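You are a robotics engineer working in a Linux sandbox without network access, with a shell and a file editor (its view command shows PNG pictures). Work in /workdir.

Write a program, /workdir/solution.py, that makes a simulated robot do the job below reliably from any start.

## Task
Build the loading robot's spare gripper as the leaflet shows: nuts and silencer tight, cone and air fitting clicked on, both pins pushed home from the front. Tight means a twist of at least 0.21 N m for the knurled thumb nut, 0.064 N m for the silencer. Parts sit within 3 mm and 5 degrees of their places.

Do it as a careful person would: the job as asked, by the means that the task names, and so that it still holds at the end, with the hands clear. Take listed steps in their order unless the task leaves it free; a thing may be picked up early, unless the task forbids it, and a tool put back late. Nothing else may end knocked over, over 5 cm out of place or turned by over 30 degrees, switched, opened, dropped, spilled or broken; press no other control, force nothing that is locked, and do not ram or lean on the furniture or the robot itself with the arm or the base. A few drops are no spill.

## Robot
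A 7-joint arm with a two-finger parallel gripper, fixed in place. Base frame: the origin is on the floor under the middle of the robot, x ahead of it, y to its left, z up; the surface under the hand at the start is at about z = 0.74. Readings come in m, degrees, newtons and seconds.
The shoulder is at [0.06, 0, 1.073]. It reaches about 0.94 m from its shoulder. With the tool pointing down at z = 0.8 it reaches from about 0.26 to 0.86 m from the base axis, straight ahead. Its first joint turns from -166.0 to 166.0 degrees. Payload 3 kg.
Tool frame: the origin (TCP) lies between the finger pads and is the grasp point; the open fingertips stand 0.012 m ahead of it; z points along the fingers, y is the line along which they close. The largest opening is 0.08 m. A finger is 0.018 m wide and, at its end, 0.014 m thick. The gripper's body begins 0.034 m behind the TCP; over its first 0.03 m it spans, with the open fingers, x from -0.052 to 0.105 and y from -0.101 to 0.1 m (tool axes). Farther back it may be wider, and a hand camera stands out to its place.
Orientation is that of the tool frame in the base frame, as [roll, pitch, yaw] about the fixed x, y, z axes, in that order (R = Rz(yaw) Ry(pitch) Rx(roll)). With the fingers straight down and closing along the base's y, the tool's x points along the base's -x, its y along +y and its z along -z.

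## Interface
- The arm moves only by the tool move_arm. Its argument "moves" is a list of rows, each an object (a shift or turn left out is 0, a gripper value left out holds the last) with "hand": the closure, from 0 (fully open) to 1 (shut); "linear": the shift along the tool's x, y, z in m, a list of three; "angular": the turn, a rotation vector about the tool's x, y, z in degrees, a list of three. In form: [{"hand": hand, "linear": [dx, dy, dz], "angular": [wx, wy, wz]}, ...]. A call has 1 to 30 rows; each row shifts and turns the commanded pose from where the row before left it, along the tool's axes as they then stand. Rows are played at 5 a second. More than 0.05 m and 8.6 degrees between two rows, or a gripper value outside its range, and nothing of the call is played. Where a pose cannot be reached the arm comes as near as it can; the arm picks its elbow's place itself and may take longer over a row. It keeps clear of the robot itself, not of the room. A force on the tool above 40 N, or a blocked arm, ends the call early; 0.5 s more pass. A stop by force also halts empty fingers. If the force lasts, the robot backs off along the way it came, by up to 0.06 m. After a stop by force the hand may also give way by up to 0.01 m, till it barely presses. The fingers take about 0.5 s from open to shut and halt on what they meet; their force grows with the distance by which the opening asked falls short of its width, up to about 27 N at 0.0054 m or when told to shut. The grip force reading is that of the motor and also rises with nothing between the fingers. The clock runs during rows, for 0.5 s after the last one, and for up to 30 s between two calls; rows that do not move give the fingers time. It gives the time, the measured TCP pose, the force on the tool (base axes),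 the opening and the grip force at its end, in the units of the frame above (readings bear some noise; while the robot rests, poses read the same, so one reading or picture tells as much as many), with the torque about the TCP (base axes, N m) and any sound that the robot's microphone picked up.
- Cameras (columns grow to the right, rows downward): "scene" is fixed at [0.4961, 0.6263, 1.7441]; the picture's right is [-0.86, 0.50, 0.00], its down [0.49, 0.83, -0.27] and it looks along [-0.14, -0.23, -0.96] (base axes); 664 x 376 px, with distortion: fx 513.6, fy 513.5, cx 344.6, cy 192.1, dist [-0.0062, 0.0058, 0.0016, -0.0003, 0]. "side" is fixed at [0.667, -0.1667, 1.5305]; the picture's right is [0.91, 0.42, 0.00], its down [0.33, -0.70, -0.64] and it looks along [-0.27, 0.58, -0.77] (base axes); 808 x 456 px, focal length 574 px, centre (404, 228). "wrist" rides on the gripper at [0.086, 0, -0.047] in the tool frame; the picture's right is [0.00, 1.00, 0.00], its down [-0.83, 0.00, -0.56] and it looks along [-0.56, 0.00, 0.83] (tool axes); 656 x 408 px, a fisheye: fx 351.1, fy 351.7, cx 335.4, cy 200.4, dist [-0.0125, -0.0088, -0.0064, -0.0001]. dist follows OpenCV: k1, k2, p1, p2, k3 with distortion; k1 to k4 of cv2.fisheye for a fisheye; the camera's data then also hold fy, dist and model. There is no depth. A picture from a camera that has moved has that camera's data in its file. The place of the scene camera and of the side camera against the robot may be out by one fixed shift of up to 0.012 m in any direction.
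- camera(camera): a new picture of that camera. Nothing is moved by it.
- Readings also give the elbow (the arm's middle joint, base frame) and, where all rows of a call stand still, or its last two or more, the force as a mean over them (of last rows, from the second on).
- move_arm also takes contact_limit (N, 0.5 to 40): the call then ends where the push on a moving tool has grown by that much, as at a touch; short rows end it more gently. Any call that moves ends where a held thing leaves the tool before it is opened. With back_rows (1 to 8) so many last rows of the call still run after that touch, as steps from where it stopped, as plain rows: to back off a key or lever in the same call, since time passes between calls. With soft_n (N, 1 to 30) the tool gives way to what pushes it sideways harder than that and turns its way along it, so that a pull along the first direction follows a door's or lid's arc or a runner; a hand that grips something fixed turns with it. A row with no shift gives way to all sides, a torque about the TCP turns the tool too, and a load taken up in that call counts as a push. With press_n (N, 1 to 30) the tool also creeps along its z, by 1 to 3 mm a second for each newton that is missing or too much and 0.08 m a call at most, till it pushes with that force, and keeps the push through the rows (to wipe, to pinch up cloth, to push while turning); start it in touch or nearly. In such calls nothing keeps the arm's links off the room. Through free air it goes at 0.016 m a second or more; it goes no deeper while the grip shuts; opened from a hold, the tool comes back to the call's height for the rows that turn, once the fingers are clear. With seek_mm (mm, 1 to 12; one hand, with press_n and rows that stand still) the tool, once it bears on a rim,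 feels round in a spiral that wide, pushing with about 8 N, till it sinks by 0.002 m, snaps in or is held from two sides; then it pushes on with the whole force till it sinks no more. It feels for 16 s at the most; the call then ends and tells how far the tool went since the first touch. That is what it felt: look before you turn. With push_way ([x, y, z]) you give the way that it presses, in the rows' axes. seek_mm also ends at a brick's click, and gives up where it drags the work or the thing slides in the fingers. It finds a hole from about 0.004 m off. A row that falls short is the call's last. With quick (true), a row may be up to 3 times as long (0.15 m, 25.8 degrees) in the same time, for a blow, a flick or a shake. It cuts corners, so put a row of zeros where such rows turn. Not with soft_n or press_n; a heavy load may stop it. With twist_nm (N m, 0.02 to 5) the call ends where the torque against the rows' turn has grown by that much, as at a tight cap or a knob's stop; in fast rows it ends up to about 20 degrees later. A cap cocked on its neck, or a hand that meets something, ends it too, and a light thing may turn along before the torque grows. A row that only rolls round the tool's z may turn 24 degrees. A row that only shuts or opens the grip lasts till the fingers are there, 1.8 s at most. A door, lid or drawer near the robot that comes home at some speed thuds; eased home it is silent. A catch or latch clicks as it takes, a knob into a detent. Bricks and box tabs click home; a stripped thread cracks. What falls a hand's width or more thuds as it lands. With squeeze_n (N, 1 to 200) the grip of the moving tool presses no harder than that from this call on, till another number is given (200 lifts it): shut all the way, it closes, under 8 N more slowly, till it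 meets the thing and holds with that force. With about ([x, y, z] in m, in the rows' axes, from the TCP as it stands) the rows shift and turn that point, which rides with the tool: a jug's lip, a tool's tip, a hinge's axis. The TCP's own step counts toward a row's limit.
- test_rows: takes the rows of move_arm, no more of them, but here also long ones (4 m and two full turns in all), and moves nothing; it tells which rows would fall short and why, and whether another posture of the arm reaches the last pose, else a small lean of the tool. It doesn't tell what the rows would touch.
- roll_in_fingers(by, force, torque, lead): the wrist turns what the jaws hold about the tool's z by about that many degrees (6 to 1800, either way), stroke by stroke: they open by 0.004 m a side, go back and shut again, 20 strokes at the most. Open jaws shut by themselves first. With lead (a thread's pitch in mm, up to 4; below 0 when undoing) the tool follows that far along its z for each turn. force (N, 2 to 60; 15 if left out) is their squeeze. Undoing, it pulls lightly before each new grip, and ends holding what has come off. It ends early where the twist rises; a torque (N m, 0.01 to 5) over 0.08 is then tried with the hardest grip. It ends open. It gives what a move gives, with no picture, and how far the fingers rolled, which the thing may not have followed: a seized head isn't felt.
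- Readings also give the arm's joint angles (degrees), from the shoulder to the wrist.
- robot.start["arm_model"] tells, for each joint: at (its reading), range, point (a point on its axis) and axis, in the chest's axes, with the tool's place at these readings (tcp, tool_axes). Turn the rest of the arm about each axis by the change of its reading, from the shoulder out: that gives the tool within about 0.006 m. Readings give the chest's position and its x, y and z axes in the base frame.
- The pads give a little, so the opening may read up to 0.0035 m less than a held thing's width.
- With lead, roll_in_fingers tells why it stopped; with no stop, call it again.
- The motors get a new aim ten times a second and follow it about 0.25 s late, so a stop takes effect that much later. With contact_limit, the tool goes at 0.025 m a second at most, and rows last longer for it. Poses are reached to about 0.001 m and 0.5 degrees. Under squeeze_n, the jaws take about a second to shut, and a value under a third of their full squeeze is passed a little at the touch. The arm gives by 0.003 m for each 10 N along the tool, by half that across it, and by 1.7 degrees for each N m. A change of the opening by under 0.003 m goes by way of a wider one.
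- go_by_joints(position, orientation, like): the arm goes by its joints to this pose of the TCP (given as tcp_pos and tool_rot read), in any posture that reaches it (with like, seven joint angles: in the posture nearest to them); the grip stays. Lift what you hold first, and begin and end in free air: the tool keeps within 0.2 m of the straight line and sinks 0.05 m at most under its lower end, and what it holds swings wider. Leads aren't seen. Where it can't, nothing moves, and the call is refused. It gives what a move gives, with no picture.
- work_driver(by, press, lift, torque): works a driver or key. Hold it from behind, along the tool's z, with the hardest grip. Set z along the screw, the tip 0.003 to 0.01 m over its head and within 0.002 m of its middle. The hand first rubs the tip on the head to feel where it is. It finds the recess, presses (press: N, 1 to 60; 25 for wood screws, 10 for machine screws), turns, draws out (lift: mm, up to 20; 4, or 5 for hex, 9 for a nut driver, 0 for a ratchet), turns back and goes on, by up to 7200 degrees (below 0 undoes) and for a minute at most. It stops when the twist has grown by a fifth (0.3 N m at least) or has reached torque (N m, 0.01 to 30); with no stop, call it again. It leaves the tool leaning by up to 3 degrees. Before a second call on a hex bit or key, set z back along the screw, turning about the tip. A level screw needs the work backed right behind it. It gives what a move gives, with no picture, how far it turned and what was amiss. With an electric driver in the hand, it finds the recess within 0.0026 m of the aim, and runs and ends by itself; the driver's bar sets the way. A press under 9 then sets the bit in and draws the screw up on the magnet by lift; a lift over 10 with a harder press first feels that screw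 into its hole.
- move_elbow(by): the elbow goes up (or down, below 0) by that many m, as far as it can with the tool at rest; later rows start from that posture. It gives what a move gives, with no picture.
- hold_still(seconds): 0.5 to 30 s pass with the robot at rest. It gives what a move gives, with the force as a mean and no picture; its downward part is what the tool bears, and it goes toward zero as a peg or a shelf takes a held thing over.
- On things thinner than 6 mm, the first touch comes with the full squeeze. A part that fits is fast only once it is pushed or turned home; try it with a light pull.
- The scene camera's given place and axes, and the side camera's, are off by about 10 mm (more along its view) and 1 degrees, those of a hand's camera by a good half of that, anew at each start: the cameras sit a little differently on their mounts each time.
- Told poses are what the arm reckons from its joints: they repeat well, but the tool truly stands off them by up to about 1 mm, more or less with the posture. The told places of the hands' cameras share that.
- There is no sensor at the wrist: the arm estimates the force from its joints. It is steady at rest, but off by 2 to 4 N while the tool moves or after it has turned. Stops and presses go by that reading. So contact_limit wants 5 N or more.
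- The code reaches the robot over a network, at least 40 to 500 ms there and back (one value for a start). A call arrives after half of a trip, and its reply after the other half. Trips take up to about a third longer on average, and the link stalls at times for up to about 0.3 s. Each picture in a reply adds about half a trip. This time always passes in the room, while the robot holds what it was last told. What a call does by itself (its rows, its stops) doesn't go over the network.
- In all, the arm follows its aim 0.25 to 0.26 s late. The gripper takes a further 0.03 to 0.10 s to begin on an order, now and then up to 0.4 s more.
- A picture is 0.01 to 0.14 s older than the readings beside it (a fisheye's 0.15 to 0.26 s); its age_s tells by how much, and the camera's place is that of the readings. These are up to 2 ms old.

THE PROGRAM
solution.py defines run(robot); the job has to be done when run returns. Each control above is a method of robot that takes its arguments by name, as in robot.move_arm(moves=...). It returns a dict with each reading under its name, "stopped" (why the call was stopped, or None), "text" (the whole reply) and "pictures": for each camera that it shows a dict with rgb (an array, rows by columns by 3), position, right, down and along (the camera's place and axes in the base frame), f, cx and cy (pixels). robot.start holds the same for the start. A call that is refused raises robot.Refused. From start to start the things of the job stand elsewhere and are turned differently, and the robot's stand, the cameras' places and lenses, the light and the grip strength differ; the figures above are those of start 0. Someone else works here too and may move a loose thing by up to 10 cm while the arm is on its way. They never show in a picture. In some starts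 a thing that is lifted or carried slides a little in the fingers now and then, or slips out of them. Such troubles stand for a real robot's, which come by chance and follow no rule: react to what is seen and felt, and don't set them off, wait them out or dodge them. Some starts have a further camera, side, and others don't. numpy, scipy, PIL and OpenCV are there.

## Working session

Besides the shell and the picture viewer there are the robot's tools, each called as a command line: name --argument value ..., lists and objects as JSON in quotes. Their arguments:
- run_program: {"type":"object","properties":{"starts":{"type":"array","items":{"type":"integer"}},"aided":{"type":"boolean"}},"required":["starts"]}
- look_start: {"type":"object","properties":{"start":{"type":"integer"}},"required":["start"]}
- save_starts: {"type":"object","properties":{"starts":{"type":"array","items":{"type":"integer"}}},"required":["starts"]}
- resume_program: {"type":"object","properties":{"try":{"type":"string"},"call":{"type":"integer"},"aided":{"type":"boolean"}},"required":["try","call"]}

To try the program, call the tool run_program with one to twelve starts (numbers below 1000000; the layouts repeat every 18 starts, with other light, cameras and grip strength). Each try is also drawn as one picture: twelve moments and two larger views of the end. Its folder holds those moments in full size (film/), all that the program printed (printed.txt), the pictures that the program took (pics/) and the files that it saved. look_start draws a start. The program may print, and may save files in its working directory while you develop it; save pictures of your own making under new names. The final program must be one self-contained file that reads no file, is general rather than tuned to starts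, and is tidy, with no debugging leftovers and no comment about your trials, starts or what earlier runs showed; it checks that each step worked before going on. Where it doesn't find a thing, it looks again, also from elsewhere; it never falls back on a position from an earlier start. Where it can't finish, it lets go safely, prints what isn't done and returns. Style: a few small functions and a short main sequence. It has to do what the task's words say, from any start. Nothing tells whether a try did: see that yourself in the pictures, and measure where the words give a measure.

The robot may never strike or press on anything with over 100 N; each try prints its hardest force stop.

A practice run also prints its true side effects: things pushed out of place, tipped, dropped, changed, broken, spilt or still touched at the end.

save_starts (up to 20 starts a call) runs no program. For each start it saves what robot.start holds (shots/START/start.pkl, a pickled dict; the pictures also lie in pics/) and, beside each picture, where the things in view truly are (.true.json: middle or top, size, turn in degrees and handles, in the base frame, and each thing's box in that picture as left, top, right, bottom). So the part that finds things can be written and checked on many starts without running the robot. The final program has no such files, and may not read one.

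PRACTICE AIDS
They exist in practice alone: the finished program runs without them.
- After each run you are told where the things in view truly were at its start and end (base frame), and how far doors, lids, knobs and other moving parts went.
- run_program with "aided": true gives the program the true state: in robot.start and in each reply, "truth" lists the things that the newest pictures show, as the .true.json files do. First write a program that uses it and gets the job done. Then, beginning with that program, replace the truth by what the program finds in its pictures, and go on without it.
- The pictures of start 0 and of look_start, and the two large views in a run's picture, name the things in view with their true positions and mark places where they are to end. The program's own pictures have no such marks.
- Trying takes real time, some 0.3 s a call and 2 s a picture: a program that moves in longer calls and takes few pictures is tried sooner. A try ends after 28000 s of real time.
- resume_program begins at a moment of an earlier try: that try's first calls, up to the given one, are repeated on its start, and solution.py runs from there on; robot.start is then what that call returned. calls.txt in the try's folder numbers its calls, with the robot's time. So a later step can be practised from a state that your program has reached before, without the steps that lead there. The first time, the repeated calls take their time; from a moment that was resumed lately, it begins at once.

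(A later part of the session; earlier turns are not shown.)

```bash
cd /workdir && cat runs/012_start19/trace.txt | cut -c1-260
```

```text
#30 45s   stock ['pin[190, -125, -16]z0.0 0.88', 'pin[249, -125, -15]z-0.0 0.84'] missing {}
#30 45s base [ 491.5 -307.2  771.8    0.     0.  -134.9] mount [ 1.9  3.9 12.2  0.   0.4 -0.1]
#30 45s FITTING cpu 39
#32 82s   look True [0.79, 0.79] moved [ 0.2 -0.2  0.3 -0.   0.   0.1] err [-0.5  0.4 -0.3] tilt 0
#33 82s   plan fitting[300, 75, -7] 0.70 c4.4 lean 0/0 roll -31/2 w15.8 at [-0. -0. 27.]
#38 90s   grasp w 16.2 off [ 0.4  0.5 -0.2 -0.  -0.1 -0.1] F [ 0.5 -0.7  0.1] g 38.0
#41 96s   regard [ 0.6 -0.1 -0.3  0.1 -0.3  0. ] 0.75 0.75 err [-0.1  0.4  0.4] tilt 0
#44 102s     ! ['heard: snap', "stopped in row 11: the force on the tool changed by as much as was asked; the commanded pose now lies on the row's line, as far along as the tool got"]
#44 102s   push True [17.4, 0.3] at [-0.2 -0.1  0.3] F [-2.1  0.3 -0.2]
#44 102s   fasten True  left 0.3 F [-2.1  0.3 -0.2]
#48 108s   inspect 0.1 [(0.1, 0.82), (4.3, 0.31), (7.1, 0.21)] err [-0.1 -0.5 -0.2] tilt 0
#48 108s SILENCER cpu 40
#50 113s   look True [0.85, 0.84] moved [-0.1  0.2  0.6 -0.  -0.   0.1] 
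#51 113s   plan silencer[350, 75, -5] 0.80 c4.0 lean 0/0 roll -32/71 w17 at [-0. -0. 27.]
#56 121s   grasp w 16.2 off [ 0.2  0.6  0.1 -0.1  0.1  0.3] F [ 0.9 -0.5 -0.5] g 38.0
#59 129s   regard [-0.1 -0.   0.2  0.1 -1.5  0. ] 0.67 0.68 
#62 135s   push True [17.4, 2.9] at [0.  0.1 2.9] F [-0.7  0.6 -0.1]
#66 141s   thread caught 60 left 2.7
#146 244s   fasten True 50! 60 60! 60 60 60 60 60 60 52! 57! 60 36! 60 54! 56! left 1.7 F [ 0.1 -0.7  1.8]
#150 252s   inspect 0.3 [(0.3, 0.71), (0.5, 0.71), (6.8, 0.21)] 
#150 252s COLLAR cpu 40
#152 257s   look True [0.94, 0.94] moved [ 0.3 -0.  -0.  -0.   0.   0.3] err [-0.4 -0.6 -0.1] tilt 0
#153 257s   plan collar[-420, -105, -28] 0.90 c2.4 lean 0/0 roll -21/-14 w50.6 at [-0.  0. 15.]
#159 267s   grasp w 49.7 off [-0.7  0.3 -0.2 -0.1  0.3  0.3] F [-0.4  1.4  0.7] g 38.0
#162 273s   regard [-0.2  0.  -0.4  0.1 -0.6  0. ] 0.78 0.78 err [-0.3  0.5 -0.9] tilt 0
#166 282s   push True [25.3, -0.8] at [-0.2 -0.5 -0.8] F [-1.3  1.1  1.8]
#168 285s   fasten True  left -0.8 F [-0.9  1.1  1.7]
#172 291s   inspect -0.5 [(-0.5, 0.79), (7.0, 0.28), (2.9, 0.25)] err [-0.9 -0.2  0.1] tilt 0
#172 291s BARREL cpu 41
#174 294s   look True [0.92, 0.93] moved [ -0.   -0.1   0.1  -0.    0.  -12.6] err [-0.2  0.4  0.1] tilt 0
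#175 294s   plan barrel[-192, -21, -3] 0.96 c0.8 lean 0/0 roll -26/-15 w46.8 at [-0. -0. 46.]
#182 306s   grasp w 46.7 off [-0.2  0.1 -0.  -0.2 -0.4  0.1] F [-0.1  0.9 -0.5] g 38.2
#185 310s   regard [ 0.4 -0.1 -0.5  0.2 -0.3 -0. ] 0.84 0.84 err [ 0.4 -0.4  0.8] tilt 0
#187 316s   push True [17.2, 0.5] at [0.7 0.  0.5] F [-0.3  0.2 -0.7]
#189 319s   fasten True  left 0.3 F [-1.3  1.   2.7]
#193 325s   inspect -0.3 [(-0.3, 0.94), (2.6, 0.53), (11.4, 0.39)] err [-0.2 -0.9  0.1] tilt 0
#193 325s PISTON cpu 41
#195 330s   look True [0.73, 0.76] moved [ 0.4 -0.2  0.   0.  -0.  -2.6] err [-0.3 -0.3 -0. ] tilt 0
#196 330s   plan piston[-361, 40, 24] 0.68 c0.9 lean 0/0 roll -18/-25 w11.8 at [-0. -0. 99.]
#202 339s   grasp w 11.6 off [ 0.1  0.2  0.2 -0.3  0.  -0. ] F [ 0.9  0.9 -0.2] g 37.5
#205 345s   regard [ 2.2 -0.1  0.4  0.3 -1.5  0. ] 0.75 0.75 err [-0.  -0.5 -0.6] tilt 0
#208 355s   push True [57.7, -0.3] at [ 1.   0.9 -0.3] F [-0.3 -0.8  1.9]
#210 358s   fasten True  left -0.3 F [-1.1 -1.5  0.9]
#214 363s   inspect 1.0 [(1.0, 0.7), (8.6, 0.53), (4.6, 0.52)] err [ 0.5 -0.2  0.1] tilt 0
#214 363s SPRING cpu 42
#216 366s   look True [0.81, 0.8] moved [ 1.2 -0.6  0.   0.   0.   2.7] err [-0.4  0.5 -0.8] tilt 0
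#217 366s   plan spring[49, -123, -17] 0.93 c3.7 lean 0/0 roll -17/-12 w20.4 at [-0.  0. 30.]
#223 377s   grasp w 20.3 off [-0.2 -0.2  0.3 -0.  -0.5 -0.1] F [ 0.5 -0.6  1.9] g 37.8
#226 381s   regard [ 1.1 -0.  -1.4  0.1  1.  -0. ] 0.84 0.84 err [0.4 0.1 0.1] tilt 0
#230 392s   push True [105.9, 38.3] at [-0.6  1.  38.3] F [0.9 1.4 0.1]
#230 392s   fasten True  left 38.3 F [0.9 1.4 0.1]
#234 398s   inspect 0.4 [(0.4, 0.75), (4.2, 0.7), (7.0, 0.64)] err [0.5 1.3 0.1] tilt 0
#234 398s HEAD cpu 43
#236 403s   look True [0.84, 0.84] moved [ 0.2 -0.3  0.  -0.  -0.  -0. ] err [-0.3  0.  -0. ] tilt 0
#237 403s   plan head[-35, -186, -14] 0.92 c3.0 lean 0/0 roll 27/33 w44 at [27. -0. 33.]
#244 414s   grasp w 44.0 off [-0.2  0.2  0.5  0.2 -0.1 -0.1] F [-1.1 -0.3 -1.1] g 38.4
#247 419s   regard [ 0.3  0.   0.2 -0.2  0.2  0. ] 0.84 0.84 err [-0.8  0.5  0.2] tilt 0
#250 429s   push True [68.9, -0.1] at [-0.4 -0.8 -0.1] F [ 0.6 -0.5 -3.2]
#252 433s   fasten True  left -0.2 F [-0.7  0.1  2.5]
#256 440s   inspect -0.4 [(-0.4, 0.91), (2.5, 0.4), (12.5, 0.17)] err [-0.2 -0.9  0.1] tilt 0
#256 440s NUT cpu 43
#258 444s   look True [0.83, 0.86] moved [  0.3  -0.5  -0.   -0.    0.  -31.6] err [-0.6  0.4  0.3] tilt 0
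#259 444s   plan nut[-200, -122, -22] 0.83 c0.8 lean 0/0 roll -18/-2 w28.6 at [-0. -0. 20.]
#265 453s   grasp w 27.8 off [-0.5  0.  -0.3  0.   0.3 -0. ] F [-2.  -1.2  2. ] g 37.8
#268 458s   regard [-0.1 -0.1  0.1  0.  -1.7 -0. ] 0.84 0.86 err [-0.3 -0.3  0. ] tilt 0
#271 464s   push True [16.9, 7.7] at [ 0.1 -0.   7.7] F [-0.4  0.1  0.5]
#275 471s   thread caught 100 left 7.1
#385 628s   fasten True 70! 98! 59! 100 72! 100! 87! 100 67! 100 100 89! 77! 101 89! 100 57! 100! 93! 67! 64! 96! left 1.6 F [-0.3  1.4  2.1]
#389 633s   inspect 0.5 [(0.5, 0.8), (3.2, 0.44), (7.2, 0.24)] err [-0.3 -0.2 -0.6] tilt 0
#389 633s NUT cpu 44
#391 637s   look True [0.81, 0.8] moved [ 0.4 -0.   0.   0.   0.  -0.2] err [-0.8  0.   0.2] tilt 0
#392 637s   plan nut[-285, -103, -22] 0.89 c0.9 lean 0/0 roll -26/25 w28.6 at [-0. -0. 20.]
#398 647s   grasp w 28.1 off [-0.1  0.3 -0.3  0.3 -0.3  0.4] F [-0.3  0.8  0.3] g 38.5
#401 652s   regard [ 0.1 -0.  -0.2  0.  -1.6 -0. ] 0.82 0.82 err [-0.2 -1.2 -0.3] tilt 1
#405 659s   push True [17.4, 7.3] at [ 0.2 -0.1  7.3] F [0.3 0.3 0.4]
#409 666s   thread caught 110 left 6.9
#499 796s   fasten True 86! 86! 110 72! 91! 106! 110 79! 51! 110 34! 110 85! 100! 93! 108! 90! 87! left 2.5 F [-0.6  2.4  1.7]
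#503 801s   inspect 1.5 [(1.5, 0.88), (2.4, 0.66), (7.4, 0.25)] err [-0.1 -0.1 -1.6] tilt 0
#503 801s BUSH cpu 45
#505 805s   look True [0.83, 0.84] moved [  0.   -0.5   0.   -0.   -0.  -23.6] err [-0.2  0.  -0.4] tilt 0
#506 805s   plan bush[-195, 46, -13] 0.87 c3.2 lean 0/0 roll -53/29 w24.6 at [ 0.  0. 34.]
#512 815s   grasp w 24.6 off [-0.3  0.1 -0.1 -0.2  0.2 -0. ] F [-0.9 -0.8  0.9] g 38.1
#515 819s   regard [ 1.1 -0.1 -1.   0.1 -1.   0. ] 0.8 0.8 err [0.5 0.2 0.5] tilt 0
#519 831s   push True [66.9, 0.8] at [-1.5 -0.2  0.8] F [-0.7  0.5 -0.5]
#521 834s   fasten True  left 0.5 F [-1.7  1.8  1.8]
#525 840s   inspect 0.6 [(0.6, 0.72), (4.7, 0.39), (8.2, 0.32)] err [-0.2 -0.9 -0.2] tilt 0
#525 840s CONE cpu 46
#527 845s   look True [0.82, 0.78] moved [ 0.3 -0.   0.   0.   0.   0.7] err [-0.4  0.2 -0.3] tilt 0
#528 845s   plan cone[-276, 51, -18] 0.89 c1.9 lean 0/0 roll -31/-14 w24 at [-0. -0. 15.]
#534 855s   grasp w 24.0 off [ 0.5 -0.5  0.2  0.4 -0.2  0. ] F [-2.  -0.2  2.8] g 37.5
#537 860s   regard [ 0.1 -0.  -0.4  0.   1.6  0. ] 0.8 0.8 err [ 0.  -0.5 -0. ] tilt 0
#539 865s     ! ['heard: snap', "stopped in row 14: the force on the tool changed by as much as was asked; the commanded pose now lies on the row's line, as far along as the tool got"]
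#539 865s   push True [21.8, 0.5] at [-0.4 -0.4  0.5] F [-0.5  0.5  2.3]
#539 865s   fasten True  left 0.5 F [-0.5  0.5  2.3]
#543 870s   inspect 0.6 [(0.6, 0.71), (11.4, 0.3), (3.9, 0.29)] err [-0.2 -0.9 -0.1] tilt 0
#543 870s JAW cpu 46
#545 874s   look True [0.67, 0.67] moved [-0.6  0.5  0.   0.   0.  -0.1] err [-0.7  1.   0.3] tilt 0
#546 874s   plan jaw[147, 143, 10] 0.75 c1.0 lean 0/0 roll -7/32 w31.6 at [-0. -0. 74.]
#552 884s   grasp w 31.9 off [-0.3  0.   0.3 -0.3  0.1  0.1] F [ 1.6 -1.2  0.2] g 38.3
#555 888s   regard [ 1.6 -0.1 -3.2  0.3 -0.1  0. ] 0.61 0.61 err [0.6 0.3 2.7] tilt 1
#558 912s     ! ['the tool went since the first touch: [0.0027, 0.0002, -0.0002]']
#561 931s     ! ['the tool went since the first touch: [-0.0029, -0.0024, -0.0003]']
#564 951s     ! ['the tool went since the first touch: [-0.0017, 0.0018, -0.0004]']
#565 952s   push True [30.2, 2.7, 2.3, 1.7] at [ 2.1 -0.   1.7] F [ 3.6 -2.8  2. ]
#567 955s   fasten True  left 1.7 F [ 3.1 -3.   2.6]
#571 962s   inspect -0.7 [(-0.7, 0.61), (3.1, 0.49), (8.0, 0.44)] err [-0.8  1.2  1. ] tilt 0
#571 962s JAW cpu 47
#573 967s   look True [0.69, 0.74] moved [ 0.1 -0.2  0.   0.  -0.   1.4] err [0.5 0.2 0.2] tilt 0
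#574 967s   plan jaw[299, -186, 10] 0.71 c1.1 lean 0/0 roll -46/39 w31.6 at [ 0.  0. 74.]
#580 976s   grasp w 31.9 off [-0.3 -0.   0.4 -0.2 -0.1 -0.4] F [-1.6  2.   1.2] g 37.6
#583 982s   regard [ 1.3 -0.1 -2.8  0.2 -0.7  0. ] 0.51 0.51 err [1.3 0.3 1.9] tilt 1
#586 999s     ! ['the tool went since the first touch: [0.0027, -0.002, 0.0]', 'stopped in row 7: it sank and bears again, or is held from two sides; the commanded pose is now the measured one']
#589 1018s     ! ['the tool went since the first touch: [-0.0026, 0.0029, -0.0003]']
#592 1038s     ! ['the tool went since the first touch: [-0.0012, -0.0038, -0.0001]']
#593 1039s   push True [30.0, 2.0, 3.5, 1.9, 1.6, 1.9] at [ 2.7 -0.9  1.9] F [5.6 0.1 1.5]
#595 1042s   fasten True  left 1.8 F [ 6.4 -1.   3.6]
#599 1049s   inspect -0.2 [(-0.2, 0.55), (7.6, 0.46), (4.3, 0.45)] err [-1.7  0.6  1. ] tilt 0
#599 1049s PIN cpu 47
#601 1062s   look True [0.93, 0.92] moved [ 0.5 -1.1  0.8  0.1 -1.3  0.2] err [-0.3 -0.1  1. ] tilt 5
#602 1062s   plan pin[189, -125, -15]z0.0 0.88 c13.7 lean 3/32 roll -29/-58 w15 at [-3.  -5.5 71.2]
#608 1076s   grasp w 14.6 off [-0.3  0.4  0.2  0.3  0.2  0. ] F [-0.7 -1.  -0.8] g 38.3
#611 1081s   regard [ 0.6 -0.   0.7  0.  -0.6  0. ] 0.71 0.71 err [-0.6 -0.7  0.7] tilt 35
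#613 1091s   push True [55.8, 0.8] at [ 0.1 -1.3  0.8] F [-0.3 -0.2 -3. ]
#615 1094s   fasten True  left 0.7 F [ 0.1 -0.5 -2.8]
#619 1099s   inspect 0.8 [(0.8, 0.8), (3.3, 0.61), (7.0, 0.34)] err [ 0.6 -0.2  0.1] tilt 38
#619 1099s PIN cpu 61
#621 1108s   look True [0.88, 0.88] moved [ 1.6  1.1  1.   2.  -2.2  0.4] err [ 0.1 -0.3  1.1] tilt 5
#622 1108s   plan pin[249, -125, -15]z0.0 0.84 c13.1 lean 4/44 roll -21/-53 w15 at [-3.  -5.5 71.1]
#628 1122s   grasp w 14.3 off [-0.1 -0.4  0.4  0.  -0.1  0.2] F [ 0.8 -0.8 -1.1] g 37.9
#631 1126s   regard [ 0.4  0.   0.6 -0.   0.4 -0. ] 0.68 0.74 err [ 0.3 -0.9  0.4] tilt 37
#633 1136s   push True [55.9, 1.0] at [0.2 0.3 1. ] F [-0.3 -0.3 -0.2]
#635 1139s   fasten True  left 1.0 F [ 0.3  0.2 -0.2]
#639 1144s   inspect 1.0 [(1.0, 0.82), (3.5, 0.64), (7.5, 0.33)] err [ 0.4 -0.1  0.1] tilt 45
#639 1144s PAD cpu 70
#641 1150s   look True [0.96, 0.96] moved [-0.2 -0.  -0.   0.   0.   0.2] err [-0.1  0.2 -0.3] tilt 0
#642 1150s   plan pad[268, 175, -15] 0.92 c2.5 lean 0/0 roll 9/32 w40.8 at [ 0. -0. 27.]
#648 1160s   grasp w 40.2 off [-0.  -0.5 -0.7  0.  -0.2  0.1] F [-0.6 -1.1  1. ] g 37.5
#651 1166s   regard [-0.2 -0.1  0.7  0.1  2.  -0. ] 0.88 0.88 err [-0.8 -0.2 -0.4] tilt 1
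#655 1190s     ! ['the tool went since the first touch: [0.0011, 0.0017, 0.0]']
#657 1193s   push True [37.8, 25.3, -0.4] at [-2.4  0.  -0.3] F [-0.2 -0.5  1.2]
#659 1196s   fasten True  left -0.4 F [-1.1  2.2  5. ]
#663 1203s   inspect -0.2 [(-0.2, 0.9), (2.0, 0.72), (8.4, 0.54)] err [ 0.6 -0.2  0. ] tilt 2
#663 1203s PAD cpu 71
#665 1209s   look True [0.92, 0.92] moved [-0.2 -0.2  0.   0.   0.  -0. ] err [-0.4 -0.1 -0.3] tilt 0
#666 1209s   plan pad[90, 128, -15] 0.97 c9.9 lean 20/20 roll -30/39 w40.8 at [-0.  0. 27.]
#672 1221s   grasp w 40.5 off [ 0.2 -0.4 -0.1  0.1 -0.2  0. ] F [-0.9  1.2  0.4] g 38.7
#675 1226s   regard [ 1.1 -0.   0.7 -0.  -2.6  0. ] 0.7 0.76 err [-0.4  0.1 -0.2] tilt 0
#679 1252s     ! ['the tool went since the first touch: [0.0024, -0.0007, 0.0001]']
#681 1254s   push True [38.5, 4.4, -0.2] at [-2.7  2.9 -0.3] F [-0.8  0.6  2.2]
#683 1257s   fasten True  left -0.4 F [-0.2  0.6  1.8]
#687 1264s   inspect 0.4 [(0.4, 0.9), (1.4, 0.82), (7.7, 0.53)] err [ 0.4 -1.5  0. ] tilt 0
#687 1264s >> The gripper is built.
```

View /workdir/start0/pics/000_scene.png

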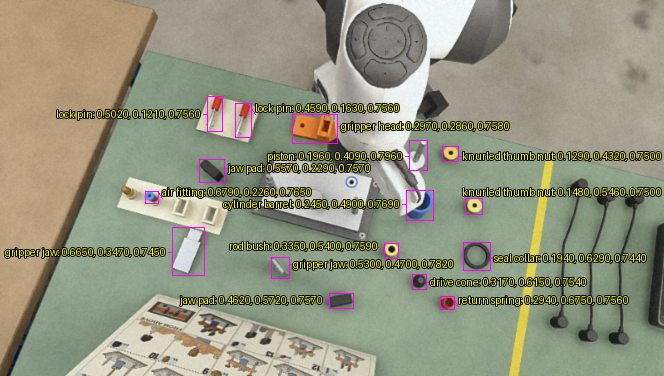

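```bash
cd /workdir && for s in 18 24 30 31 32; do echo "=== $s"; grep -v "^#[0-9]* [0-9]*s   \(look True\|grasp\)" runs/012_start$s/trace.txt | grep "!\|>>\|stock\|set down\|fasten.*[0-9]!\|lean [1-9]\|lean 0/[1-9]\|False" | cut -c1-250 | awk '!seen[substr($0,12)]++' | head -32; done
```

```text
=== 18
#30 40s   stock ['pin[189, -124, -16]z0.0 0.83', 'pin[249, -124, -15]z-0.0 0.81', 'jaw[204, 150, -26]z-0.0 0.71'] missing {}
#43 94s     ! ['heard: snap', "stopped in row 12: the force on the tool changed by as much as was asked; the commanded pose now lies on the row's line, as far along as the tool got"]
#176 251s   fasten True 50 50 50 50 50 50 50 50 50 35! 51 50 50 50 42! 50 50 50 50 50 49! 4! left 1.4 F [-1.2  0.1  1.1]
#262 386s >> Trying again: the fingers cannot get at the spring in its place.
#424 609s   fasten True 100 100 100 100 100 100 100 100 100 100 100 100 100 100 100 100 100 100 100 100 81! 28! left 2.5 F [ 0.9 -2.4  1. ]
#573 808s   fasten True 100 100 100 100 101 100 100 100 100 100 101 100 100 100 100 100 100 100 101 100 100 100 100 16! 12! left 1.3 F [ 2.7 -0.4 -0.4]
#592 846s     ! ['the tool went since the first touch: [0.0006, -0.001, -0.012]', 'stopped in row 7: it sank and bears again, or is held from two sides; the commanded pose is now the measured one']
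#618 884s     ! ['heard: snap']
#639 922s     ! ['the tool went since the first touch: [0.0001, -0.0041, 0.0002]', 'stopped in row 7: it sank and bears again, or is held from two sides; the commanded pose is now the measured one']
#642 941s     ! ['the tool went since the first touch: [0.0012, 0.0018, -0.0016]']
#653 957s   plan jaw[204, 151, -25]z-0.1 0.71 c8.6 lean 1/1 roll -34/-14 w31.6 at [-7.9 -0.  45.4]
#659 972s   set down at [357.1 -92.6 -21.1]
#669 984s   plan jaw[359, -51, -25]z-0.1 1.00 c20.8 lean 35/60 roll -14/47 w31.6 at [-10.7   0.   45. ]
#681 1019s     ! ['the tool went since the first touch: [0.0013, -0.0016, -0.0022]']
#684 1039s     ! ['the tool went since the first touch: [0.0018, -0.0001, -0.0032]']
#687 1058s     ! ['the tool went since the first touch: [0.0026, 0.0026, -0.0036]']
#688 1059s   push False [29.5, 22.6, 20.4, 17.5, 17.3, 14.3] at [-2.  -2.4 14.3] F [-3.7 -4.4  2.4]
#693 1082s     ! ['the tool went since the first touch: [-0.0005, 0.0021, -0.0015]']
#696 1101s     ! ['the tool went since the first touch: [0.0013, -0.0019, -0.0018]']
#699 1120s     ! ['the tool went since the first touch: [0.0017, -0.0027, -0.0025]']
#700 1121s   push False [29.9, 14.4, 12.9, 11.1, 8.8] at [-2.8  1.3  8.8] F [5.9 5.8 2.5]
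#707 1139s     ! ['the tool went since the first touch: [0.0023, -0.0018, -0.0188]', 'stopped in row 7: it sank and bears again, or is held from two sides; the commanded pose is now the measured one']
#712 1145s     ! ['stopped in row 3: the held thing left the tool; the commanded pose is now the measured one']
#717 1161s   plan pin[190, -125, -15]z0.0 0.83 c14.8 lean 19/37 roll -20/-46 w15 at [-3.8 -7.1 71.1]
#727 1181s >> Trying again: the arm did not get to where it was sent.
#727 1181s   set down at [ -14.9 -132.8  -23.1]
#742 1201s >> Stopped: the pin is not in its place. Not fitted: pin, pin, pad, pad.
=== 24
#30 38s   stock ['pin[190, -124, -16]z-0.0 0.83', 'pin[250, -124, -15]z-0.0 0.77', 'fitting[332, 62, -21]z0.0 0.74'] missing {}
#33 75s   plan fitting[332, 63, -20]z0.0 0.74 c19.8 lean 1/1 roll 44/4 w15.8 at [4.3 5.3 8.1]
#40 106s   set down at [336.9 -19.1 -23. ]
#50 118s   plan fitting[345, -34, -24]z-0.0 1.00 c20.1 lean 30/60 roll -7/38 w15.8 at [ 6.1  7.5 26.9]
#64 152s     ! ['the tool went since the first touch: [-0.0018, 0.0022, -0.009]', 'stopped in row 7: it sank and bears again, or is held from two sides; the commanded pose is now the measured one']
#70 160s   fasten False  left -0.5 F [ 0.5 -1.2  4.5]
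#83 180s     ! ['heard: snap', "stopped in row 3: the force on the tool changed by as much as was asked; the commanded pose now lies on the row's line, as far along as the tool got"]
#104 216s     ! ['the tool went since the first touch: [-0.0001, -0.0001, 0.0]', 'stopped in row 7: it sank and bears again, or is held from two sides; the commanded pose is now the measured one']
#210 337s   fasten True 60 60 60 60 60 60 60 60 60 60 60 60 60 61 60 60 60 60 24! 13! left 0.2 F [-0.8  2.   0.3]
#282 451s   look False [0.01, 0.0] moved [-1.3  0.5 -0.  -0.  -0.   0. ] err [12.7 76.1 -1. ] tilt 0
#288 459s   stock ['spring[104, -192, -17] 0.93'] missing {}
#444 685s   fasten True 110 110 110 110 110 110 111 110 109! 110 110 110 110 110 111 110 110 110! 85! left 2.4 F [ 0.2 -0.6  1.7]
#576 866s   fasten True 100 100! 100 92! 98! 100 100 100 100 86! 100 100 100 75! 100 100 97! 100 91! 100 98! 50! left -0.7 F [ 3.4 -1.2  1.5]
#595 915s     ! ['the tool went since the first touch: [-0.0003, -0.0015, -0.0002]']
#604 931s >> Trying again: the arm did not get to where it was sent.
#625 990s >> Stopped: the cone is not in its place. Not fitted: cone, jaw, jaw, pin, pin, pad, pad.
=== 30
#30 40s   stock ['pin[250, -124, -16]z0.0 0.86', 'pin[206, -163, -16]z0.0 0.83', 'jaw[85, 79, -15]z0.0 0.70'] missing {}
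#44 96s     ! ['heard: snap', "stopped in row 12: the force on the tool changed by as much as was asked; the commanded pose now lies on the row's line, as far along as the tool got"]
#159 233s   fasten True 60 60 60 60 60 61 60 60 60 60 60 60 60 60 60 60 58! 13! left 1.6 F [-2.3 -1.3 -0.3]
#205 307s >> Trying again: the arm did not get to where it was sent.
#226 366s >> Stopped: the piston is not in its place. Not fitted: piston, spring, head, nut, nut, bush, cone, jaw, jaw, pin, pin, pad, pad.
=== 31
#30 39s   stock ['silencer[337, 144, -24]z-0.0 0.87', 'pin[190, -124, -16]z0.0 0.77', 'pin[250, -125, -16]z0.0 0.70'] missing {}
#45 95s     ! ['heard: snap', "stopped in row 10: the force on the tool changed by as much as was asked; the commanded pose now lies on the row's line, as far along as the tool got"]
#52 106s     ! ['would fall short: row 1, 2, 3, 4 (row 1: the arm is stretched; short by 0.043 m and 16.0 degrees; another posture of the arm reaches the last pose)']
#53 106s     ! ['would fall short: row 2, 3, 4, 5 (row 2: the arm is stretched; short by 0.05 m and 21.0 degrees; another posture of the arm reaches the last pose)']
#54 106s     ! ['would fall short: row 1, 2, 3, 4 (row 1: the arm is stretched; short by 0.042 m and 16.0 degrees; another posture of the arm reaches the last pose)']
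#55 106s     ! ['would fall short: row 2, 3, 4, 5 (row 2: the arm is stretched; short by 0.056 m and 27.0 degrees; another posture of the arm reaches the last pose)']
#56 106s     ! ['would fall short: row 2, 3, 4, 5 (row 2: the arm is stretched; short by 0.054 m and 26.0 degrees; another posture of the arm reaches the last pose)']
#57 106s     ! ['would fall short: row 2, 3, 4, 5 (row 2: the arm is stretched; short by 0.049 m and 21.0 degrees; another posture of the arm reaches the last pose)']
#58 106s   plan silencer[336, 142, -24]z-0.0 0.87 c5.1 lean 1/1 roll -66/-143 w17 at [-1.7 -5.5 23.9]
#65 134s   set down at [345.7 -81.8 -22.3]
#75 147s   plan silencer[360, -97, -23]z-0.0 1.00 c18.1 lean 45/45 roll -143/-19 w17 at [-2.6 -8.2 23.9]
#88 171s   fasten False  left 3.5 F [ 1.  -0.1 -0.3]
#221 319s   fasten True 60 60 60 60 60 60 60 60 61 60 60 60 60 60 60 60 54! 60 60 7! 60 5! 16! left 0.3 F [-2.   1.8  1.3]
#310 454s >> Trying again: the fingers cannot get at the spring in its place.
#322 468s >> Stopped: the spring is not in its place. Not fitted: spring, head, nut, nut, bush, cone, jaw, jaw, pin, pin, pad, pad.
=== 32
#30 43s   stock ['pin[249, -124, -16]z0.0 0.79', 'pin[164, -170, -24]z-0.0 0.76'] missing {}
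#44 100s     ! ['heard: snap', "stopped in row 12: the force on the tool changed by as much as was asked; the commanded pose now lies on the row's line, as far along as the tool got"]
#267 364s   fasten True 11! 30 30 30 30 30 28! 5! 30 5! 30 30 31 31 30 30 30 30 31 30 30 30 30 14! 30 30 30 30 30 30 30 30 30 30 30 30! 30 30 1! 4! left 0.7 F [1.9 0.3 3.2]
#329 480s     ! ['the tool went since the first touch: [0.0008, 0.0028, -0.0497]', 'stopped in row 7: it sank and bears again, or is held from two sides; the commanded pose is now the measured one']
#332 500s     ! ['the tool went since the first touch: [-0.001, 0.002, 0.0]']
#335 519s     ! ['the tool went since the first touch: [0.0023, -0.0007, -0.0001]']
#336 520s   push False [59.3, 54.8, 6.3, 4.7, 4.9, 4.7] at [-4.7  2.2  4.7] F [-2.6 -0.7 -0.9]
#341 544s     ! ['the tool went since the first touch: [0.001, -0.0005, -0.0499]', 'stopped in row 7: it sank and bears again, or is held from two sides; the commanded pose is now the measured one']
#344 563s     ! ['the tool went since the first touch: [0.002, -0.0013, 0.0003]']
#347 583s     ! ['the tool went since the first touch: [0.0002, 0.002, -0.0001]']
#348 584s   push False [58.3, 53.3, 5.5, 3.6, 3.8] at [-1.9  1.6  3.9] F [-1.8 -1.8  2.3]
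#540 879s   fasten True 100 100 101 100 100 100 100 100 100 100 100 100 100 100 100 100 100 100 100 101 86! 100 5! 10! left 0.4 F [ 2.1 -1.4 -0.2]
#699 1101s   fasten True 100 100 100 100 100 101 100 100 100 100 100 100 100 100 100 100 100 100 100 100 100 20! 100 24! 100 21! 24! left 0.7 F [ 2.9 -1.8 -0.7]
#719 1141s     ! ['the tool went since the first touch: [-0.0003, -0.0004, -0.012]', 'stopped in row 7: it sank and bears again, or is held from two sides; the commanded pose is now the measured one']
#743 1178s     ! ['heard: snap', "stopped in row 14: the force on the tool changed by as much as was asked; the commanded pose now lies on the row's line, as far along as the tool got"]
#771 1223s   plan jaw[-72, 103, 10] 0.74 c10.4 lean 25/25 roll -9/-26 w8 at [ 0. -0. 74.]
#792 1264s   plan pin[249, -125, -17]z0.0 0.79 c15.4 lean 3/32 roll 9/-32 w15 at [-3.9 -7.3 71.2]
#805 1309s     ! ['the tool went since the first touch: [0.0014, -0.0008, -0.0005]']
#814 1320s   plan pin[-31, -14, 92]z0.0 1.00 c14.1 lean 45/45 roll -33/-33 w15 at [-0.   1.6 71. ]
#823 1348s     ! ['the tool went since the first touch: [-0.001, -0.0012, -0.0003]', 'stopped in row 7: it sank and bears again, or is held from two sides; the commanded pose is now the measured one']
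#826 1356s     ! ['the tool went since the first touch: [0.0013, 0.0015, 0.0002]', 'stopped in row 7: it sank and bears again, or is held from two sides; the commanded pose is now the measured one']
#829 1372s     ! ['the tool went since the first touch: [0.0004, 0.0001, 0.0027]', 'stopped in row 7: it sank and bears again, or is held from two sides; the commanded pose is now the measured one']
#830 1373s   push False [2.4, 3.7, 2.3, 4.5, 2.1, 4.8] at [1.6 1.7 4.8] F [-0.8  0.9 -0.6]
#837 1381s   plan pin[-31, -14, 92]z0.0 1.00 c14.2 lean 45/45 roll -33/-33 w15 at [-0.   1.6 71. ]
#845 1404s     ! ['the tool went since the first touch: [0.0001, -0.0002, 0.0023]', 'stopped in row 7: it sank and bears again, or is held from two sides; the commanded pose is now the measured one']
#848 1411s     ! ['the tool went since the first touch: [-0.0014, -0.0013, -0.0012]', 'stopped in row 7: it sank and bears again, or is held from two sides; the commanded pose is now the measured one']
#851 1428s     ! ['the tool went since the first touch: [0.0016, 0.0016, -0.0005]', 'stopped in row 7: it sank and bears again, or is held from two sides; the commanded pose is now the measured one']
#852 1428s   push False [2.4, 2.1, 3.7, 1.8, 3.9, 1.9, 3.7] at [ 0.9 -2.3  3.7] F [-0.2 -0.1  1. ]
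#867 1468s     ! ['the tool went since the first touch: [0.0001, -0.0007, 0.0003]']
#870 1474s     ! ['the tool went since the first touch: [-0.0011, -0.0011, 0.0023]', 'stopped in row 7: it sank and bears again, or is held from two sides; the commanded pose is now the measured one']
#873 1483s     ! ['the tool went since the first touch: [-0.0002, 0.0, -0.0024]', 'stopped in row 7: it sank and bears again, or is held from two sides; the commanded pose is now the measured one']
#874 1484s   push False [2.4, 1.6, 3.8, 1.8, 3.7] at [ 1.3 -0.1  3.7] F [ 2.4 -0.4  1.3]
```

```bash
cd /workdir && ls runs/012_start32 | head -20; cat runs/012_start32/printed.txt | tail -5; sed -n '/#7[89][0-9] .*PIN/,$p' runs/012_start32/trace.txt | grep -v "went since" | cut -c1-220 | head -70
```

```text
calls.txt
film
film.png
log.txt
pics
printed.txt
solution.py
states.pkl
trace.txt
Trying again: the pin slipped out of the fingers.
Trying again: the arm did not get to where it was sent.
The gripper is built.
#789 1254s PIN cpu 43
#791 1264s   look True [0.9, 0.91] moved [ 1.1  1.   0.6  1.1 -1.1  0.1] err [-1.  -0.4 -0.5] tilt 5
#792 1264s   plan pin[249, -125, -17]z0.0 0.79 c15.4 lean 3/32 roll 9/-32 w15 at [-3.9 -7.3 71.2]
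#799 1277s   grasp w 14.5 off [-0.2  0.2  0.1  0.5  0.   0.3] F [-0.8  0.4 -1. ] g 38.5
#802 1282s   regard [ 0.8 -0.   0.2  0.  -1.6  0.2] 0.76 0.76 err [-0.8 -1.9 -0.6] tilt 41
#807 1312s   push True [55.3, 1.8, 0.2] at [0.1 1.  0.2] F [-3.4 -2.1  4.2]
#809 1315s   fasten True  left 0.2 F [-4.8 -0.9  4.4]
#813 1320s   inspect 2.4 [(2.4, 0.85), (3.0, 0.86), (6.2, 0.61)] err [-1.  -0.3  0.4] tilt 45
#814 1320s   plan pin[-31, -14, 92]z0.0 1.00 c14.1 lean 45/45 roll -33/-33 w15 at [-0.   1.6 71. ]
#821 1334s   grasp w 14.5 off [-0.3  0.  -0.2  0.1 -0.2  0. ] F [-0.6 -0.5  1.6] g 38.8
#830 1373s   push False [2.4, 3.7, 2.3, 4.5, 2.1, 4.8] at [1.6 1.7 4.8] F [-0.8  0.9 -0.6]
#832 1376s   fasten True  left 2.0 F [-4.1  1.9  0.4]
#836 1381s   inspect 2.4 [(2.4, 0.83), (3.0, 0.83), (6.3, 0.5)] err [-1.7  0.4  0.4] tilt 45
#837 1381s   plan pin[-31, -14, 92]z0.0 1.00 c14.2 lean 45/45 roll -33/-33 w15 at [-0.   1.6 71. ]
#843 1394s   grasp w 14.5 off [ 0.1  0.2  0.  -0.1 -0.   0.1] F [-2.2  0.3  1.3] g 38.6
#852 1428s   push False [2.4, 2.1, 3.7, 1.8, 3.9, 1.9, 3.7] at [ 0.9 -2.3  3.7] F [-0.2 -0.1  1. ]
#854 1432s   fasten True  left 1.7 F [-2.1  4.7  1.4]
#858 1437s   inspect 2.4 [(2.4, 0.85), (3.0, 0.85), (6.4, 0.54)] err [-1.7  0.4  0.4] tilt 45
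#859 1437s   plan pin[-31, -14, 92]z0.0 1.00 c14.1 lean 45/45 roll -33/-33 w15 at [-0.   1.6 71. ]
#865 1449s   grasp w 14.5 off [ 0.3  0.2  0.1 -0.2 -0.   0.2] F [-1.4 -0.3 -1.4] g 38.2
#874 1484s   push False [2.4, 1.6, 3.8, 1.8, 3.7] at [ 1.3 -0.1  3.7] F [ 2.4 -0.4  1.3]
#876 1487s   fasten True  left 1.6 F [-2.6  2.3  0.5]
#880 1492s   inspect 2.0 [(2.0, 0.84), (2.7, 0.86), (6.1, 0.44)] err [-1.7  0.4  0.4] tilt 47
#880 1492s PIN cpu 57
#882 1498s   look True [0.79, 0.79] moved [ 0.7  3.4  1.1  1.5 -0.8  0.1] err [-0.4  1.1 -2. ] tilt 45
#882 1498s   plan pin[165, -169, -26]z-0.0 0.76 None
#883 1498s   plan pin[165, -169, -26]z-0.0 0.76 c24.6 lean 0/0 roll 82/-4 w5.8 at [-4.1 -7.7 20. ]
#889 1541s   grasp w 5.0 off [ 0.5  5.7  0.9 -0.4  0.1  1. ] F [-12.6  12.1   0.8] g 38.0
#889 1541s   set down at [  70.6 -133.1  -23.4]
#892 1545s   regard [ 1.8 -0.1 -3.1  0.   1.7 -0.1] 0.69 0.72 err [-0.7 -2.3  2.2] tilt 37
#898 1558s   look True [0.91, 0.92] moved [ 1.1 -0.5 -1.7  1.6 -0.3 -0.3] err [-1.1 -0.3  0.5] tilt 50
#899 1558s     ! ["would fall short: row 1, 2, 3 (row 1: the arm would meet the robot's body; short by 0.017 m and 1.0 degrees; another posture of the arm reaches the la"]
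#900 1558s     ! ["would fall short: row 1, 2, 3 (row 1: the arm would meet the robot's body; short by 0.011 m and 0.0 degrees; another posture of the arm reaches the la"]
#901 1558s     ! ['would fall short: row 3 (row 3: joint 4 at its end (1 is at the shoulder); short by 0.117 m and 0.0 degrees; another posture of the arm reaches the la']
#902 1558s     ! ["would fall short: row 1, 2, 3, 4 (row 1: the arm would meet the robot's body; short by 0.085 m and 10.0 degrees; another posture of the arm reaches th"]
#903 1558s     ! ["would fall short: row 1, 2, 3 (row 1: the arm would meet the robot's body; short by 0.059 m and 5.0 degrees; another posture of the arm reaches the la"]
#904 1558s     ! ["would fall short: row 1, 2, 3 (row 1: the arm would meet the robot's body; short by 0.079 m and 10.0 degrees; another posture of the arm reaches the l"]
#904 1558s   plan pin[73, -168, -24]z0.0 1.00 None
#905 1558s     ! ['would fall short: row 5 (row 5: joint 4 at its end (1 is at the shoulder); short by 0.056 m and 0.0 degrees; another posture of the arm reaches the la']
#906 1558s     ! ["would fall short: row 1, 2, 3, 4, 5 (row 1: the arm would meet the robot's body; short by 0.011 m and 0.0 degrees; another posture of the arm reaches "]
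#907 1558s     ! ['would fall short: row 3 (row 3: joint 4 at its end (1 is at the shoulder); short by 0.117 m and 0.0 degrees; another posture of the arm reaches the la']
#908 1558s     ! ["would fall short: row 1, 2, 3, 4, 5 (row 1: the arm would meet the robot's body; short by 0.017 m and 1.0 degrees; another posture of the arm reaches "]
#909 1558s   plan pin[73, -168, -24]z0.0 1.00 c3.4 lean 1/1 roll 0/-31 w15 at [-2.8 -5.2 60.1]
#915 1603s   grasp w 14.5 off [-0.2  0.7  0.   0.3  0.2 -0. ] F [-0.9 -0.6 -0.7] g 37.6
#915 1603s   set down at [  90.  -136.   -24.7]
#918 1606s   regard [ 0.1 -0.1 -0.   0.   0.2 -0. ] 0.82 0.83 err [-0.6 -1.   0.7] tilt 50
#924 1618s   look True [0.87, 0.87] moved [ 1.  -1.6  0.7  0.3 -0.  -0.1] err [-1.2 -1.8  0.4] tilt 61
#925 1618s   plan pin[73, -170, -24]z0.0 1.00 c9.6 lean 3/43 roll -31/-26 w15 at [-2.9 -5.5 71.2]
#932 1629s   grasp w 14.5 off [-0.4  0.1 -0.3  0.1 -0.2  0. ] F [-1.4 -0.4  0.2] g 38.2
#933 1630s >> Trying again: the pin slipped out of the fingers.
#934 1631s     ! ['stopped in row 1: the held thing left the tool; the commanded pose is now the measured one']
#934 1631s >> Trying again: the arm did not get to where it was sent.
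#936 1634s   inspect None [(-0.5, 0.08), (11.8, 0.09), (6.7, 0.09)] err [60.3  0.4  0.4] tilt 47
#942 1643s   stock ['pin[94, -184, -25]z0.0 0.78'] missing {}
#944 1649s   look True [0.76, 0.85] moved [-0.4  0.6  0.4  1.2 -0.3 -0. ] err [-0.9 -0.6 -0.1] tilt 113
#945 1649s   plan pin[95, -184, -24]z0.0 0.78 c9.7 lean 3/43 roll -25/-26 w15 at [-3.  -5.5 71.2]
#951 1660s   grasp w 14.5 off [-0.  -0.1  0.2  0.1  0.5  0.2] F [-1.2 -1.6  0.6] g 38.1
#954 1664s   regard [-0.1 -0.  -0.  -0.  -0.4 -0.1] 0.77 0.77 err [-0.7 -0.7 -0.2] tilt 156
#956 1674s   push True [55.9, 0.5] at [-0.4 -0.2  0.5] F [ 0.   2.2 -1.9]
#958 1677s   fasten True  left 0.9 F [-1.4 -0.7 -1.8]
#962 1682s   inspect 2.8 [(2.8, 0.79), (3.3, 0.83), (6.4, 0.55)] err [-2.   0.5  0.4] tilt 165
#963 1682s   plan pin[31, -14, 92]z0.0 1.00 c14.1 lean 45/45 roll -24/-24 w15 at [-0.   1.6 71. ]
#971 1696s   grasp w 14.5 off [ 0.3  0.2  0.2 -0.1 -0.2 -0.1] F [ 0.6  0.2 -0.6] g 38.0
#980 1732s   push True [2.8, 2.3, 5.2, 2.1, 4.2, 2.0, 1.7] at [1.6 0.8 1.7] F [-2.4  3.2 -1.1]
#982 1735s   fasten True  left 1.7 F [-1.2  1.4  0.2]
#986 1740s   inspect 1.6 [(1.6, 0.83), (2.2, 0.84), (7.5, 0.42)] err [-2.   0.5  0.4] tilt 165
#986 1740s PAD cpu 164
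#988 1744s   look True [0.91, 0.91] moved [-0.2 -0.3 -0.  -0.  -0.  -0.1] err [-1.4 -0.8 -0.1] tilt 0
#989 1744s   plan pad[136, 151, -15] 0.89 c2.3 lean 0/0 roll -35/-34 w16.8 at [ 0.  0. 27.]
#994 1753s   grasp w 16.2 off [-0.2  0.1  0.7 -0.2  0.  -0.1] F [ 2.2 -0.2 -1.7] g 38.5
```

```bash
cd /workdir && sed -n '/^#64[0-9] .*JAW/,$p' runs/012_start18/trace.txt | grep -v "went since" | cut -c1-220 | head -40; grep -n "^#72[0-9] " runs/012_start18/log.txt | cut -c1-800 | tail -4
```

```text
726:#726 move_arm n=3 {} t: 1177.0 | tcp_pos: [0.4345, 0.139, 0.7847] | tool_rot: [179.9, 19.1, -134.9] | wrist_force: [0.6, 0.2, -1.1] | wrist_torque: [-0.01, 0.07, -0.14] | gripper_width: 0.0146 | grip_force: 25.4 | joint angles: [-85.1, -37.5, 118.7, 150.9, 110.7, 34.7, -108.1]
727:#727 move_arm n=13 {} t: 1180.7 | tcp_pos: [0.3293, 0.3187, 0.9593] | tool_rot: [-149.7, 17.7, -125.3] | wrist_force: [-0.5, 0.6, -0.1] | wrist_torque: [-0.22, -0.26, -0.03] | gripper_width: 0.0146 | grip_force: 25.1 | joint angles: [-48.0, -26.2, 111.0, 128.5, 163.2, -32.8, -149.2] | out of reach, approached as far as the arm can: row 12 (row 12: joint 5, 6 at its end (1 is at the shoulder); short by 0.023 m and 3.0 degrees)
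728:#728 move_arm n=3 {} t: 1181.4 | tcp_pos: [0.3301, 0.318, 0.9639] | tool_rot: [-149.7, 17.7, -124.8] | wrist_force: [0.6, -0.1, -0.5] | wrist_torque: [-0.13, -0.05, -0.08] | gripper_width: 0.0146 | grip_force: 24.9 | joint angles: [-47.2, -25.3, 110.2, 128.8, 162.3, -33.0, -149.2] | out of reach, approached as far as the arm can: row 1 (row 1: joint 5, 6 at its end (1 is at the shoulder); short by 0.006 m and 0.0 degrees)
729:#729 move_arm n=11 {} t: 1184.2 | tcp_pos: [0.2555, 0.2553, 0.7886] | tool_rot: [-149.7, 17.9, -125.1] | wrist_force: [0.4, 1.2, 0.5] | wrist_torque: [-0.2, -0.03, -0.04] | gripper_width: 0.0146 | grip_force: 25.8 | joint angles: [-47.7, -43.5, 136.5, 145.4, 147.6, -10.2, -102.1]
```

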